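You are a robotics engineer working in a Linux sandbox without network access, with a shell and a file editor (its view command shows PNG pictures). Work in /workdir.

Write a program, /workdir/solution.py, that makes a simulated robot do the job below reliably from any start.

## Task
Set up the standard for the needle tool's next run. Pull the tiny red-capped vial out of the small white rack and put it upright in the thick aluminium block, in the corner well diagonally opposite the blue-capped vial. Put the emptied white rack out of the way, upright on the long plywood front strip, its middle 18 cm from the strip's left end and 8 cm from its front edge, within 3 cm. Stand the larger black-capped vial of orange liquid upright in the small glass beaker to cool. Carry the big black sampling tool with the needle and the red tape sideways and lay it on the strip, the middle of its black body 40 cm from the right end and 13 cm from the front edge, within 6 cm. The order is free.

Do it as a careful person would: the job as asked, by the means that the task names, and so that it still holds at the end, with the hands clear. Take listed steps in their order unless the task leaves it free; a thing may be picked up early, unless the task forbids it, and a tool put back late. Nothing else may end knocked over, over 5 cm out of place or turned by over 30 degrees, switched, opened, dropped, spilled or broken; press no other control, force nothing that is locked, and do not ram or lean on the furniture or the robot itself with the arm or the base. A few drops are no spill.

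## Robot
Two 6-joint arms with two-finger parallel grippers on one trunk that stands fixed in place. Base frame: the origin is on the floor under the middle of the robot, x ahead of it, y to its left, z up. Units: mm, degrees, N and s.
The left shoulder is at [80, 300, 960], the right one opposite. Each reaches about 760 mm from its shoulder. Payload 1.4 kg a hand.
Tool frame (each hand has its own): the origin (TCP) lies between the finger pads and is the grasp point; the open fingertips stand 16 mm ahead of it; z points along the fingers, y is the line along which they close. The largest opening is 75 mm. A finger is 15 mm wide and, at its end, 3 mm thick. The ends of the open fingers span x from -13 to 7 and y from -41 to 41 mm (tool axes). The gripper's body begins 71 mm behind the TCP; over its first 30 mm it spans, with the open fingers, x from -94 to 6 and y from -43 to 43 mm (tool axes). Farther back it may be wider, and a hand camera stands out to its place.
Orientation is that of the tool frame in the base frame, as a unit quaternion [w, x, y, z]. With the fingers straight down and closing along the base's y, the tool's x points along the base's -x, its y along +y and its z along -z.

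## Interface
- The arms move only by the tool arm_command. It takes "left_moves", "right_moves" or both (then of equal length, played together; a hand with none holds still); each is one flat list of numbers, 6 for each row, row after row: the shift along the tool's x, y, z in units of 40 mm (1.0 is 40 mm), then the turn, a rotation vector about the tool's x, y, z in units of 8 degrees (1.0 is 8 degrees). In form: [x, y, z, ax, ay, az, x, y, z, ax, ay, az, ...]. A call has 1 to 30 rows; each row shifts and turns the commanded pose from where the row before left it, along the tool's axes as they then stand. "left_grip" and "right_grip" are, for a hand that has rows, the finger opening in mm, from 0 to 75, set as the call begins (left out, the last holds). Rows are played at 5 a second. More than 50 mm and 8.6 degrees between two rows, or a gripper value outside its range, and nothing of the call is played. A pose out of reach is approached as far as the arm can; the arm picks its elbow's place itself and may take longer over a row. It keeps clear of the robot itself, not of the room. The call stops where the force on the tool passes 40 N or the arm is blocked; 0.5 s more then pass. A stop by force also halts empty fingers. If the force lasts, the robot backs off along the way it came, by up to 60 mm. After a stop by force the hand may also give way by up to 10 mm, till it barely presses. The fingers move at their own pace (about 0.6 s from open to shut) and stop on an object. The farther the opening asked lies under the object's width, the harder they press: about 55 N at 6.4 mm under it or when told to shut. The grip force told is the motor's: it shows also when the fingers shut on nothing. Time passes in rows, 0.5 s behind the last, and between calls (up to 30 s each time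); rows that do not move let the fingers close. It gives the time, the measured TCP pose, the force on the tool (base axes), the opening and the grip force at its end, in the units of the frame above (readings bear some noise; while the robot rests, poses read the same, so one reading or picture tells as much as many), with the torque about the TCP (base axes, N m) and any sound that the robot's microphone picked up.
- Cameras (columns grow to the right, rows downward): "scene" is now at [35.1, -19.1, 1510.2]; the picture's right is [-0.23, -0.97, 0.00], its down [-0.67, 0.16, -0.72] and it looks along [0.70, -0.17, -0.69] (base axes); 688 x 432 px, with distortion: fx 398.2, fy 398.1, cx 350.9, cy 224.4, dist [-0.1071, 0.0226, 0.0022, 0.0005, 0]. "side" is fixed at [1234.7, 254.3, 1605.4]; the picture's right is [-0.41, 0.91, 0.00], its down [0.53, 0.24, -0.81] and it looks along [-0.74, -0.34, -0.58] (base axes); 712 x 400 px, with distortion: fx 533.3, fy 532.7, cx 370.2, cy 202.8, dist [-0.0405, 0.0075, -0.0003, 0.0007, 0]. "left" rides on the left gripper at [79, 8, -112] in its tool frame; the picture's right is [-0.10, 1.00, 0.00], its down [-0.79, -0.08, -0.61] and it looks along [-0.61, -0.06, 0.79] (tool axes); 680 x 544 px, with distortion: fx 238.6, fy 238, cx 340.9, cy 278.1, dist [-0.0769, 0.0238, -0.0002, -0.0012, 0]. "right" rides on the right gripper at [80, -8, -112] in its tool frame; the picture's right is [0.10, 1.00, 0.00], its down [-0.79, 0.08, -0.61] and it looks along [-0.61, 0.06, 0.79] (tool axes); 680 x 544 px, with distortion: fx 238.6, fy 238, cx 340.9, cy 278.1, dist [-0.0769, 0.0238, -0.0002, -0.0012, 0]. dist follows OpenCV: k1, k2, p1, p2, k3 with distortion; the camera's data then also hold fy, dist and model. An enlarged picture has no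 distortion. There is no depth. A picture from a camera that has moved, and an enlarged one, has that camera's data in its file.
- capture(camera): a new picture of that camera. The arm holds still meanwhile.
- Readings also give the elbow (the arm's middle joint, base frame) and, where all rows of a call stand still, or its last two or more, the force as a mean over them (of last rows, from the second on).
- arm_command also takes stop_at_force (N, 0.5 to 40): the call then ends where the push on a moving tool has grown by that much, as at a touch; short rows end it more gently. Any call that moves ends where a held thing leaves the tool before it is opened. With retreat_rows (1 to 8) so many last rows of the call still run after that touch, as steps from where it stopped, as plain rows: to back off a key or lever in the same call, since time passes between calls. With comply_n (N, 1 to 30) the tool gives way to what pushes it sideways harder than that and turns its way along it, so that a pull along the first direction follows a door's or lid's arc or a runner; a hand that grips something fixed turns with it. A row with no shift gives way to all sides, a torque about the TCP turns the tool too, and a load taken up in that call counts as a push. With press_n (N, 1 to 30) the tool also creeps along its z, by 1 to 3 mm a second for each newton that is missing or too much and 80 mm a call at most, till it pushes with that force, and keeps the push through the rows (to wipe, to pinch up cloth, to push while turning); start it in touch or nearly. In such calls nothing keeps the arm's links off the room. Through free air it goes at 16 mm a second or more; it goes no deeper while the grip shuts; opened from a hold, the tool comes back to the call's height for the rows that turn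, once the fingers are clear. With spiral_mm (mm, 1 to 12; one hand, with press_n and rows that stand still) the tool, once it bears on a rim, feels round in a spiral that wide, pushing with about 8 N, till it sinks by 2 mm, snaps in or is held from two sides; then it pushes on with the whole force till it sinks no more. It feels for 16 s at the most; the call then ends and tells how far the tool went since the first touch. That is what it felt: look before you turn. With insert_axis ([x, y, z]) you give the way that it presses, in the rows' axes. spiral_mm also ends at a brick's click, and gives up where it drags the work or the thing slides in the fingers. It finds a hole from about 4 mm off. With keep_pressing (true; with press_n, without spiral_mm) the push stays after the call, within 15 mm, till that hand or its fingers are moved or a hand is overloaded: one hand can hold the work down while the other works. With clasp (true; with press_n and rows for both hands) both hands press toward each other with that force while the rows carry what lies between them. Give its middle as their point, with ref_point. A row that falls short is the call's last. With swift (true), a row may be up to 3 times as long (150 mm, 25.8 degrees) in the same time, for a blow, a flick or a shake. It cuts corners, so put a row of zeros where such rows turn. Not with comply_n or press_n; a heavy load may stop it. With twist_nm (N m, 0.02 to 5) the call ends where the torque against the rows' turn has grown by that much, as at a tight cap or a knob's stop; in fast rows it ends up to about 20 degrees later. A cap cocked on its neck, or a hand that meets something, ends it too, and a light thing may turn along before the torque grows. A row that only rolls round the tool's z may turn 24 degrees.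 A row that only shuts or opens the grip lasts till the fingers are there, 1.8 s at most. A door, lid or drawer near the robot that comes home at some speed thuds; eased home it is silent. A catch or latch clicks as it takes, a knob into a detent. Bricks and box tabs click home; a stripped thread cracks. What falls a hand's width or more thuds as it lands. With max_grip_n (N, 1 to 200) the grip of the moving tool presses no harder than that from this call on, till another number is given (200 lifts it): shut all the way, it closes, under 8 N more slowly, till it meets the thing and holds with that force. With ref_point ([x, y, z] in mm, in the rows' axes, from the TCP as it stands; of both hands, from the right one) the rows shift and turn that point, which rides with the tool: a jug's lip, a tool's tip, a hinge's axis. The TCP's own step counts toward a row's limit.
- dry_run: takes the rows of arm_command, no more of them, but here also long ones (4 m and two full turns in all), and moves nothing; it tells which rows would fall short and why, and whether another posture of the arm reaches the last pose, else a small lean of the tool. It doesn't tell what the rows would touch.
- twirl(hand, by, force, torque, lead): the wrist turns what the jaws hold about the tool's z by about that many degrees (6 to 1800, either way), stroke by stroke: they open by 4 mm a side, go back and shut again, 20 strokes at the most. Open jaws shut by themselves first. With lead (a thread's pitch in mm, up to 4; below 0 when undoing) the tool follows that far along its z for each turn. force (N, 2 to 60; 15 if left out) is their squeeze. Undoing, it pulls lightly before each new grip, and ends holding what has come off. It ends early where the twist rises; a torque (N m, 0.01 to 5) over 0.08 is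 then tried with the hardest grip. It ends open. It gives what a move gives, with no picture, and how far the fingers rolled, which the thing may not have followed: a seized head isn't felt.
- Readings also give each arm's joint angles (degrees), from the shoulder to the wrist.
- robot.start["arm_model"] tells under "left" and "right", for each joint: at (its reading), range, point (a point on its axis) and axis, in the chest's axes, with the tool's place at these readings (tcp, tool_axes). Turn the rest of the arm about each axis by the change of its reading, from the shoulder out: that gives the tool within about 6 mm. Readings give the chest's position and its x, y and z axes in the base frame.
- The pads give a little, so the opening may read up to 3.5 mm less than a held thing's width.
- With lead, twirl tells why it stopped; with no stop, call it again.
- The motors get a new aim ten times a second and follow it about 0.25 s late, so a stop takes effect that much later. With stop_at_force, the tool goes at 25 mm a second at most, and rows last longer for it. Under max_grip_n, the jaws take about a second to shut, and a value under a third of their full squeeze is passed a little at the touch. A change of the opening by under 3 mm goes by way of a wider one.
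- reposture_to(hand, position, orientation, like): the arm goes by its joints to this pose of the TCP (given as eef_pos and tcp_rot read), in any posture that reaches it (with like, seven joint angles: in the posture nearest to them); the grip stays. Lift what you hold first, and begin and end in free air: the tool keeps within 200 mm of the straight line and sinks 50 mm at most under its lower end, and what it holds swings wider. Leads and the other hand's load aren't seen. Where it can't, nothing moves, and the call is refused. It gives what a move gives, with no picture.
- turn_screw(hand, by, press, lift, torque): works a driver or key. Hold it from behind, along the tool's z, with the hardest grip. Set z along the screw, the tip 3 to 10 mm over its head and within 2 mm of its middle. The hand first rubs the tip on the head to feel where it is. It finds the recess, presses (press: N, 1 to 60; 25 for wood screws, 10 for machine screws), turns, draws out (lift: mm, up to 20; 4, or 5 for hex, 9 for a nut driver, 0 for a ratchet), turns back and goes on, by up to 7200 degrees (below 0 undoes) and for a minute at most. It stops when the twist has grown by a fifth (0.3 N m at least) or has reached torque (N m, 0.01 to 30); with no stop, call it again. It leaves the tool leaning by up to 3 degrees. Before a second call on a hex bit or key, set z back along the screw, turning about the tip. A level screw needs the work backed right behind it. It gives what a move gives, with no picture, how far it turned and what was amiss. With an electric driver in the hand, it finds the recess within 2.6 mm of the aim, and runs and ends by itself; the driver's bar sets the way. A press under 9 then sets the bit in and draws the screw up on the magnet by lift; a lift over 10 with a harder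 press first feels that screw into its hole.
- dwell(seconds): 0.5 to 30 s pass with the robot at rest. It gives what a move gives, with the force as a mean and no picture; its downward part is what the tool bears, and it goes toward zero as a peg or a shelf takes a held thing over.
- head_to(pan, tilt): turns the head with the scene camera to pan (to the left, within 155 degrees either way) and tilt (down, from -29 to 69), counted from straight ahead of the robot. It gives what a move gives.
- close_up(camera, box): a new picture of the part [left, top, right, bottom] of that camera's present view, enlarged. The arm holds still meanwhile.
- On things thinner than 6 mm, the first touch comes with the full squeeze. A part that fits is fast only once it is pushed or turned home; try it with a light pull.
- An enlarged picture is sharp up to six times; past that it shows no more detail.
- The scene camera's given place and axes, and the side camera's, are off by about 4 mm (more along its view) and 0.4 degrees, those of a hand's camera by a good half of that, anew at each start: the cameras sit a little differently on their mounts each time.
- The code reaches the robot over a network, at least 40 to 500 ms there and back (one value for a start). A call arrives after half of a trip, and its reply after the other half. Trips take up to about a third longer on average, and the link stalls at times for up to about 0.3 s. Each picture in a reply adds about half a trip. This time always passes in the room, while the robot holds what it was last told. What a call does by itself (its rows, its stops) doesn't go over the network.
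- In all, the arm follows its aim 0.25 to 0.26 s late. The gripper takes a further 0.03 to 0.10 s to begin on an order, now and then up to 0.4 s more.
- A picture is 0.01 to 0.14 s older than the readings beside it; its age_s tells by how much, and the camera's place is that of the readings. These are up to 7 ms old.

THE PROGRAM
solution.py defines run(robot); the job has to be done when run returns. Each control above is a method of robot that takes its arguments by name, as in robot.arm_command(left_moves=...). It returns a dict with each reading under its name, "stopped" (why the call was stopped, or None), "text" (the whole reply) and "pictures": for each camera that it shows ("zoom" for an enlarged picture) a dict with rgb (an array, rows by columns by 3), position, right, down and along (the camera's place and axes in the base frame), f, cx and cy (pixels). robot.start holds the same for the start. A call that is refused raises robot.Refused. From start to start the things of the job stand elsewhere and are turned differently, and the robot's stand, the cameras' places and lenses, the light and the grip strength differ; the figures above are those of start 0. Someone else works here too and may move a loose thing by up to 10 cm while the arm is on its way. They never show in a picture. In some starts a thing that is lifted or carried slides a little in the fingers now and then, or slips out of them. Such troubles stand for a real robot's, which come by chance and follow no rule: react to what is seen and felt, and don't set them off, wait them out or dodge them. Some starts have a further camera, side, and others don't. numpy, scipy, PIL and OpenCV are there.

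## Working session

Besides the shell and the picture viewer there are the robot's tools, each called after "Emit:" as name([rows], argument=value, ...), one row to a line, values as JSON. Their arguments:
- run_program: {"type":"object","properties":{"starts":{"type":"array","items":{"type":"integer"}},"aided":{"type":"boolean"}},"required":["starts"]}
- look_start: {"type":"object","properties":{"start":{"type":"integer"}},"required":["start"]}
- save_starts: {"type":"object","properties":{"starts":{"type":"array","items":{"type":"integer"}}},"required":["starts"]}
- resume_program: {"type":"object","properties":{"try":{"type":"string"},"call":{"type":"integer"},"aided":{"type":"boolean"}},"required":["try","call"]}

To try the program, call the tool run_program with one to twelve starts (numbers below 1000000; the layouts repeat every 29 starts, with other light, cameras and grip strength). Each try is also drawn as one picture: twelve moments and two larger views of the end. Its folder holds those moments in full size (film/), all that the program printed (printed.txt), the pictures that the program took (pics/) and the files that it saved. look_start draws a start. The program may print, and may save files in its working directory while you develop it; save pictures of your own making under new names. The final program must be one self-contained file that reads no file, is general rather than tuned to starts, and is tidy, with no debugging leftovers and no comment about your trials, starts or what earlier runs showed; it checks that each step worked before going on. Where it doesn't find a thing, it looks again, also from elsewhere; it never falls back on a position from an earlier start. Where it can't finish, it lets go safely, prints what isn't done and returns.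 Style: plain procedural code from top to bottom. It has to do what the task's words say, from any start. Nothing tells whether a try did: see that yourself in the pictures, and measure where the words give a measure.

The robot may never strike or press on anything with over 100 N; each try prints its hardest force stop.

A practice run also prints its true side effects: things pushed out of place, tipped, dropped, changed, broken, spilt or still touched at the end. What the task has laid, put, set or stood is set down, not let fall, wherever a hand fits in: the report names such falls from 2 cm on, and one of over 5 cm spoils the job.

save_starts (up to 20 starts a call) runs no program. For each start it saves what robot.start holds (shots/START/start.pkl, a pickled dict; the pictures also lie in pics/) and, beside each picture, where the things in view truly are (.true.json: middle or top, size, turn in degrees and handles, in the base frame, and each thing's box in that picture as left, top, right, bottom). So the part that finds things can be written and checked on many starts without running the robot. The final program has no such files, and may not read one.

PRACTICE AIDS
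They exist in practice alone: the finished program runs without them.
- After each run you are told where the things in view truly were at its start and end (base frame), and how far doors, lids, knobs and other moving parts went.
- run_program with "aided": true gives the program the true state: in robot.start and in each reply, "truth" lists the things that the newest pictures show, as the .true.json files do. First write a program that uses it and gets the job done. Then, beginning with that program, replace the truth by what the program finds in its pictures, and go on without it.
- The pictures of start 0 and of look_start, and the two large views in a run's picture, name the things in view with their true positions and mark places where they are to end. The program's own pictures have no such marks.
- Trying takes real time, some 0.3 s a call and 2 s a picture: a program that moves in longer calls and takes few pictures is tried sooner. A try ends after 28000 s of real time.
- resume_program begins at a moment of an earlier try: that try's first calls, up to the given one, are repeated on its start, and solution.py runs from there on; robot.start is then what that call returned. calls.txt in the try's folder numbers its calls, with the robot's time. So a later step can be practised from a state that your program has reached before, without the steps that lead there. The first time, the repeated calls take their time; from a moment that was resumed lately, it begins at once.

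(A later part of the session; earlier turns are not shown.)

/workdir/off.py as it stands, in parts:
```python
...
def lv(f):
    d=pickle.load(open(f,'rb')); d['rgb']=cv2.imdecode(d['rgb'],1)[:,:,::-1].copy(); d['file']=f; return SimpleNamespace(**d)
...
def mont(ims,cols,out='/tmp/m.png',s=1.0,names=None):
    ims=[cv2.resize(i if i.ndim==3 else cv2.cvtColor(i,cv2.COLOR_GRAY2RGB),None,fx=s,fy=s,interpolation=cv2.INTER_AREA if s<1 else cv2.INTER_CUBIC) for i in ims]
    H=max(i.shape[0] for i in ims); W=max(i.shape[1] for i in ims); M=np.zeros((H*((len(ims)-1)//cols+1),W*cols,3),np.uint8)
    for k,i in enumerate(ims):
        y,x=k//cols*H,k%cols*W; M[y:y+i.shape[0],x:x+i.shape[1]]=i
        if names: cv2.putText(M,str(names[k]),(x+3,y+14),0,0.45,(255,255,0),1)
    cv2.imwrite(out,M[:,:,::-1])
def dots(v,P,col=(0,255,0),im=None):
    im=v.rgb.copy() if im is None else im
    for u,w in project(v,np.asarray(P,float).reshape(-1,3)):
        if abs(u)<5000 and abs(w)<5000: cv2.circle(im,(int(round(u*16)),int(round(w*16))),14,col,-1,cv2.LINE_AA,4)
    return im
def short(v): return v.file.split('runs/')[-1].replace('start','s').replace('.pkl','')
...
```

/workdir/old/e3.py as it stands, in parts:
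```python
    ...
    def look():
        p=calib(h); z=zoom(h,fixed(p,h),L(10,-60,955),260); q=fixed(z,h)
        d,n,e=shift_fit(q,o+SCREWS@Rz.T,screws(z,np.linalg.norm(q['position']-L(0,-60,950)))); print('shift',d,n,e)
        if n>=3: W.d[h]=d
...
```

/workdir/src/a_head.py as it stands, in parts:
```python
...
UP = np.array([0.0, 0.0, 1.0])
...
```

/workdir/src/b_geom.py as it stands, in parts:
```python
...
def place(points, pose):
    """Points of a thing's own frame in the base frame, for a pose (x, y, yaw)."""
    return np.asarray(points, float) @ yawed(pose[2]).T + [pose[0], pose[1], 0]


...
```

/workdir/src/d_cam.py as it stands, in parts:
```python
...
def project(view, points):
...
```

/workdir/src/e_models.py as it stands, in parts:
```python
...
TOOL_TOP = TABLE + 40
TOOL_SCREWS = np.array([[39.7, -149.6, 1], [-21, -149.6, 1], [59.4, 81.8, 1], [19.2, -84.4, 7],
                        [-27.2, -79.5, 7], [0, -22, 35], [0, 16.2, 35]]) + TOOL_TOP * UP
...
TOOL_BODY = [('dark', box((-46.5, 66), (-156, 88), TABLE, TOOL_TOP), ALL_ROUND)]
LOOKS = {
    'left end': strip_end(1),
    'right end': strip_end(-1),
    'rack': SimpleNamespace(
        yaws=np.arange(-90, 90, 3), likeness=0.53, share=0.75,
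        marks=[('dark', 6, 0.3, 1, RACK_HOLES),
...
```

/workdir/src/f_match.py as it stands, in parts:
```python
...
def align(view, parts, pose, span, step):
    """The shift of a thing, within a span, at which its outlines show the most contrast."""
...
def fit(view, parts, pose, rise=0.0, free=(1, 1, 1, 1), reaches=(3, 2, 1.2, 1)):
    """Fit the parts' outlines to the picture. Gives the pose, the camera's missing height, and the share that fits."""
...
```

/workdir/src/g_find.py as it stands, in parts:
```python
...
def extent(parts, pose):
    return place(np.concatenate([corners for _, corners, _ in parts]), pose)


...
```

```bash
cd /workdir; cat > t29.py <<'E'
exec(open('off.py').read())
# re-run sightings offline: old vs local align in the zoom
name={'carr':'tool','rack':'rack','rack2':'rack','block':'block','cool':'orange vial'}
out=[]
for d in sorted(glob.glob('runs/02[67]_start*')):
    fs=sorted(glob.glob(d+'/v*.pkl'))
    for f,g in zip(fs,fs[1:]):
        tag=f.split('_')[-2]
        if tag not in name or 'scene' in f or f.endswith('Z.pkl') or not g.endswith('Z.pkl') or tag!=sys.argv[1]: continue
        v,z=lv(f),lv(g); n=name[tag]; look=LOOKS[n]; pose=v.things[n]; parts=look.parts; free=(1,1,len(look.yaws)>1,1)
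        shift=align(v,parts+(TOOL_BODY if n=='tool' else []),pose,36,2)
        s,r,sh=fit(v,parts,pose+[shift[0],shift[1],0],-shift[2],free,(2,1.5))
        s1,r1,sh1=fit(z,parts,s,r,free,(2,1.2,1,0.7))
        z.position=z.position+r*UP
        shift=align(z,parts,s,5,1)
        s2,r2,sh2=fit(z,parts,s+[shift[0],shift[1],0],-shift[2],free,(2,1.2,1,0.7))
        vis=project(v,place(TOOL_SCREWS,s)-r*UP); vis=((vis>5)&(vis<[675,539])).all(1).sum()
        print(short(v),'wide %.2f old %.2f new %.2f'%(sh,sh1,sh2),np.r_[s2-s1,r+r2-r1],vis)
E
python t29.py carr | cut -c1-100
```

```text
026_s1/v073_carr_right wide 0.84 old 0.86 new 0.86 [-0.  0.  0. -0.] 7
026_s1/v075_carr_right wide 0.67 old 0.65 new 0.65 [ 0. -0. -0.  0.] 7
026_s2/v068_carr_right wide 0.81 old 0.81 new 0.81 [ 0.  0. -0.  0.] 7
026_s2/v070_carr_right wide 0.52 old 0.53 new 0.54 [0.8 0.4 0.2 0.1] 7
026_s2/v076_carr_right wide 0.76 old 0.77 new 0.77 [ 0. -0. -0.  0.] 7
026_s2/v078_carr_right wide 0.49 old 0.55 new 0.49 [-4.1 -1.6 -0.8 -0.6] 7
026_s3/v070_carr_right wide 0.77 old 0.73 new 0.75 [ 0.2 -0.  -0.1  0. ] 7
026_s3/v072_carr_right wide 0.68 old 0.51 new 0.58 [ 2.8 -0.5 -0.6  0.5] 7
026_s3/v078_carr_right wide 0.78 old 0.84 new 0.84 [-0.1  0.   0.  -0. ] 7
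026_s3/v080_carr_right wide 0.66 old 0.64 new 0.64 [-0.  0.  0. -0.] 7
026_s4/v087_carr_right wide 0.76 old 0.72 new 0.72 [ 0. -0. -0.  0.] 7
026_s4/v089_carr_right wide 0.62 old 0.51 new 0.56 [ 4.1 -1.4 -0.4  1.2] 7
026_s4/v095_carr_right wide 0.87 old 0.92 new 0.92 [0. 0. 0. 0.] 7
026_s4/v097_carr_right wide 0.66 old 0.63 new 0.63 [ 0. -0. -0. -0.] 6
026_s6/v073_carr_right wide 0.80 old 0.84 new 0.84 [-0. -0.  0. -0.] 7
026_s6/v075_carr_right wide 0.74 old 0.71 new 0.71 [ 0.  0. -0.  0.] 7
026_s8/v096_carr_right wide 0.87 old 0.88 new 0.88 [ 0.  0. -0.  0.] 7
026_s8/v098_carr_right wide 0.81 old 0.73 new 0.73 [0. 0. 0. 0.] 7
026_s9/v071_carr_right wide 0.77 old 0.78 new 0.78 [-0.  0.  0. -0.] 7
026_s9/v073_carr_right wide 0.71 old 0.67 new 0.67 [-0.  0.  0. -0.] 6
027_s10/v070_carr_right wide 0.85 old 0.83 new 0.83 [-0. -0.  0. -0.] 7
027_s10/v072_carr_right wide 0.78 old 0.76 new 0.76 [-0.  0.  0.  0.] 7
027_s11/v069_carr_right wide 0.81 old 0.79 new 0.79 [0. 0. 0. 0.] 7
027_s11/v071_carr_right wide 0.55 old 0.51 new 0.51 [-0. -0. -0.  0.] 7
027_s11/v077_carr_right wide 0.81 old 0.80 new 0.80 [ 0. -0.  0.  0.] 7
027_s11/v079_carr_right wide 0.55 old 0.56 new 0.56 [-0. -0. -0.  0.] 7
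027_s12/v076_carr_right wide 0.91 old 0.95 new 0.95 [-0. -0.  0. -0.] 7
027_s12/v078_carr_right wide 0.68 old 0.64 new 0.64 [0. 0. 0. 0.] 7
027_s13/v070_carr_right wide 0.84 old 0.87 new 0.87 [ 0. -0.  0.  0.] 7
027_s13/v072_carr_right wide 0.66 old 0.66 new 0.66 [ 0.  0. -0.  0.] 7
027_s15/v068_carr_right wide 0.78 old 0.81 new 0.81 [-0. -0.  0.  0.] 7
027_s15/v070_carr_right wide 0.73 old 0.65 new 0.64 [ 0. -0. -0. -0.] 7
027_s15/v076_carr_right wide 0.79 old 0.85 new 0.85 [ 0.  0. -0.  0.] 7
027_s15/v078_carr_right wide 0.69 old 0.64 new 0.64 [ 0.  0. -0. -0.] 6
027_s16/v068_carr_right wide 0.73 old 0.80 new 0.80 [-0. -0.  0. -0.] 7
027_s16/v070_carr_right wide 0.51 old 0.48 new 0.47 [-3.7 -0.3 -0.5 -0.4] 7
027_s17/v073_carr_right wide 0.83 old 0.86 new 0.86 [ 0. -0. -0.  0.] 7
027_s17/v075_carr_right wide 0.86 old 0.84 new 0.84 [-0.  0.  0. -0.] 7
027_s18/v068_carr_right wide 0.80 old 0.81 new 0.81 [-0.  0. -0. -0.] 7
027_s18/v070_carr_right wide 0.53 old 0.47 new 0.51 [-3.1  2.1 -0.1 -0.2] 7
027_s19/v076_carr_right wide 0.79 old 0.84 new 0.84 [ 0. -0. -0.  0.] 7
027_s19/v078_carr_right wide 0.73 old 0.60 new 0.64 [ 2.4  0.  -0.7  0.3] 7
027_s19/v084_carr_right wide 0.84 old 0.86 new 0.86 [-0. -0.  0. -0.] 7
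027_s19/v086_carr_right wide 0.72 old 0.66 new 0.66 [-0. -0.  0. -0.] 7
027_s21/v073_carr_right wide 0.77 old 0.81 new 0.81 [-0.  0. -0. -0.] 7
027_s21/v075_carr_right wide 0.42 old 0.44 new 0.45 [ 0.1 -0.   0.   0. ] 7
027_s22/v068_carr_right wide 0.80 old 0.23 new 0.77 [-0.9  0.8  0.1 -7.3] 5
027_s22/v072_carr_right wide 0.77 old 0.73 new 0.73 [ 0.  0. -0.  0.] 7
027_s22/v074_carr_right wide 0.73 old 0.67 new 0.67 [0. 0. 0. 0.] 7
027_s22/v080_carr_right wide 0.84 old 0.17 new 0.88 [ 4.   1.  -0.5 -4.8] 7
027_s22/v084_carr_right wide 0.86 old 0.88 new 0.88 [-0. -0.  0. -0.] 7
027_s22/v086_carr_right wide 0.74 old 0.72 new 0.72 [ 0. -0. -0.  0.] 7
```

```bash
cd /workdir; cat > t30.py <<'E'
exec(open('off.py').read())
ims=[];nm=[]
for f in ['026_start4/v090','027_start16/v071','027_start18/v071','027_start22/v081']:
    z=lv(glob.glob('runs/'+f+'*')[0]); v=lv(glob.glob('runs/'+f[:-3]+'%03d*'%(int(f[-3:])-1))[0])
    n='tool'; look=LOOKS[n]; pose=v.things[n]; parts=look.parts; free=(1,1,1,1)
    shift=align(v,parts+TOOL_BODY,pose,36,2)
    s,r,sh=fit(v,parts,pose+[shift[0],shift[1],0],-shift[2],free,(2,1.5))
    s1,r1,sh1=fit(z,parts,s,r,free,(2,1.2,1,0.7))
    im=dots(z,extent(parts,s1)-r1*UP)
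    z.position=z.position+r*UP
    shift=align(z,parts,s,5,1)
    s2,r2,sh2=fit(z,parts,s+[shift[0],shift[1],0],-shift[2],free,(2,1.2,1,0.7))
    ims.append(dots(z,extent(parts,s2)[::3]-r2*UP,(255,0,255),im)); nm.append(f)
    print(f,z.position-place([0,0,TOOL_TOP],pose))
mont(ims,2,s=0.8,names=nm)
E
python t30.py
```

```text
026_start4/v090 [-207.2  -20.4   65. ]
027_start16/v071 [-222.9   55.8   52.7]
027_start18/v071 [-220.2   55.5   53.6]
027_start22/v081 [-122.7  -89.8  122.2]
```

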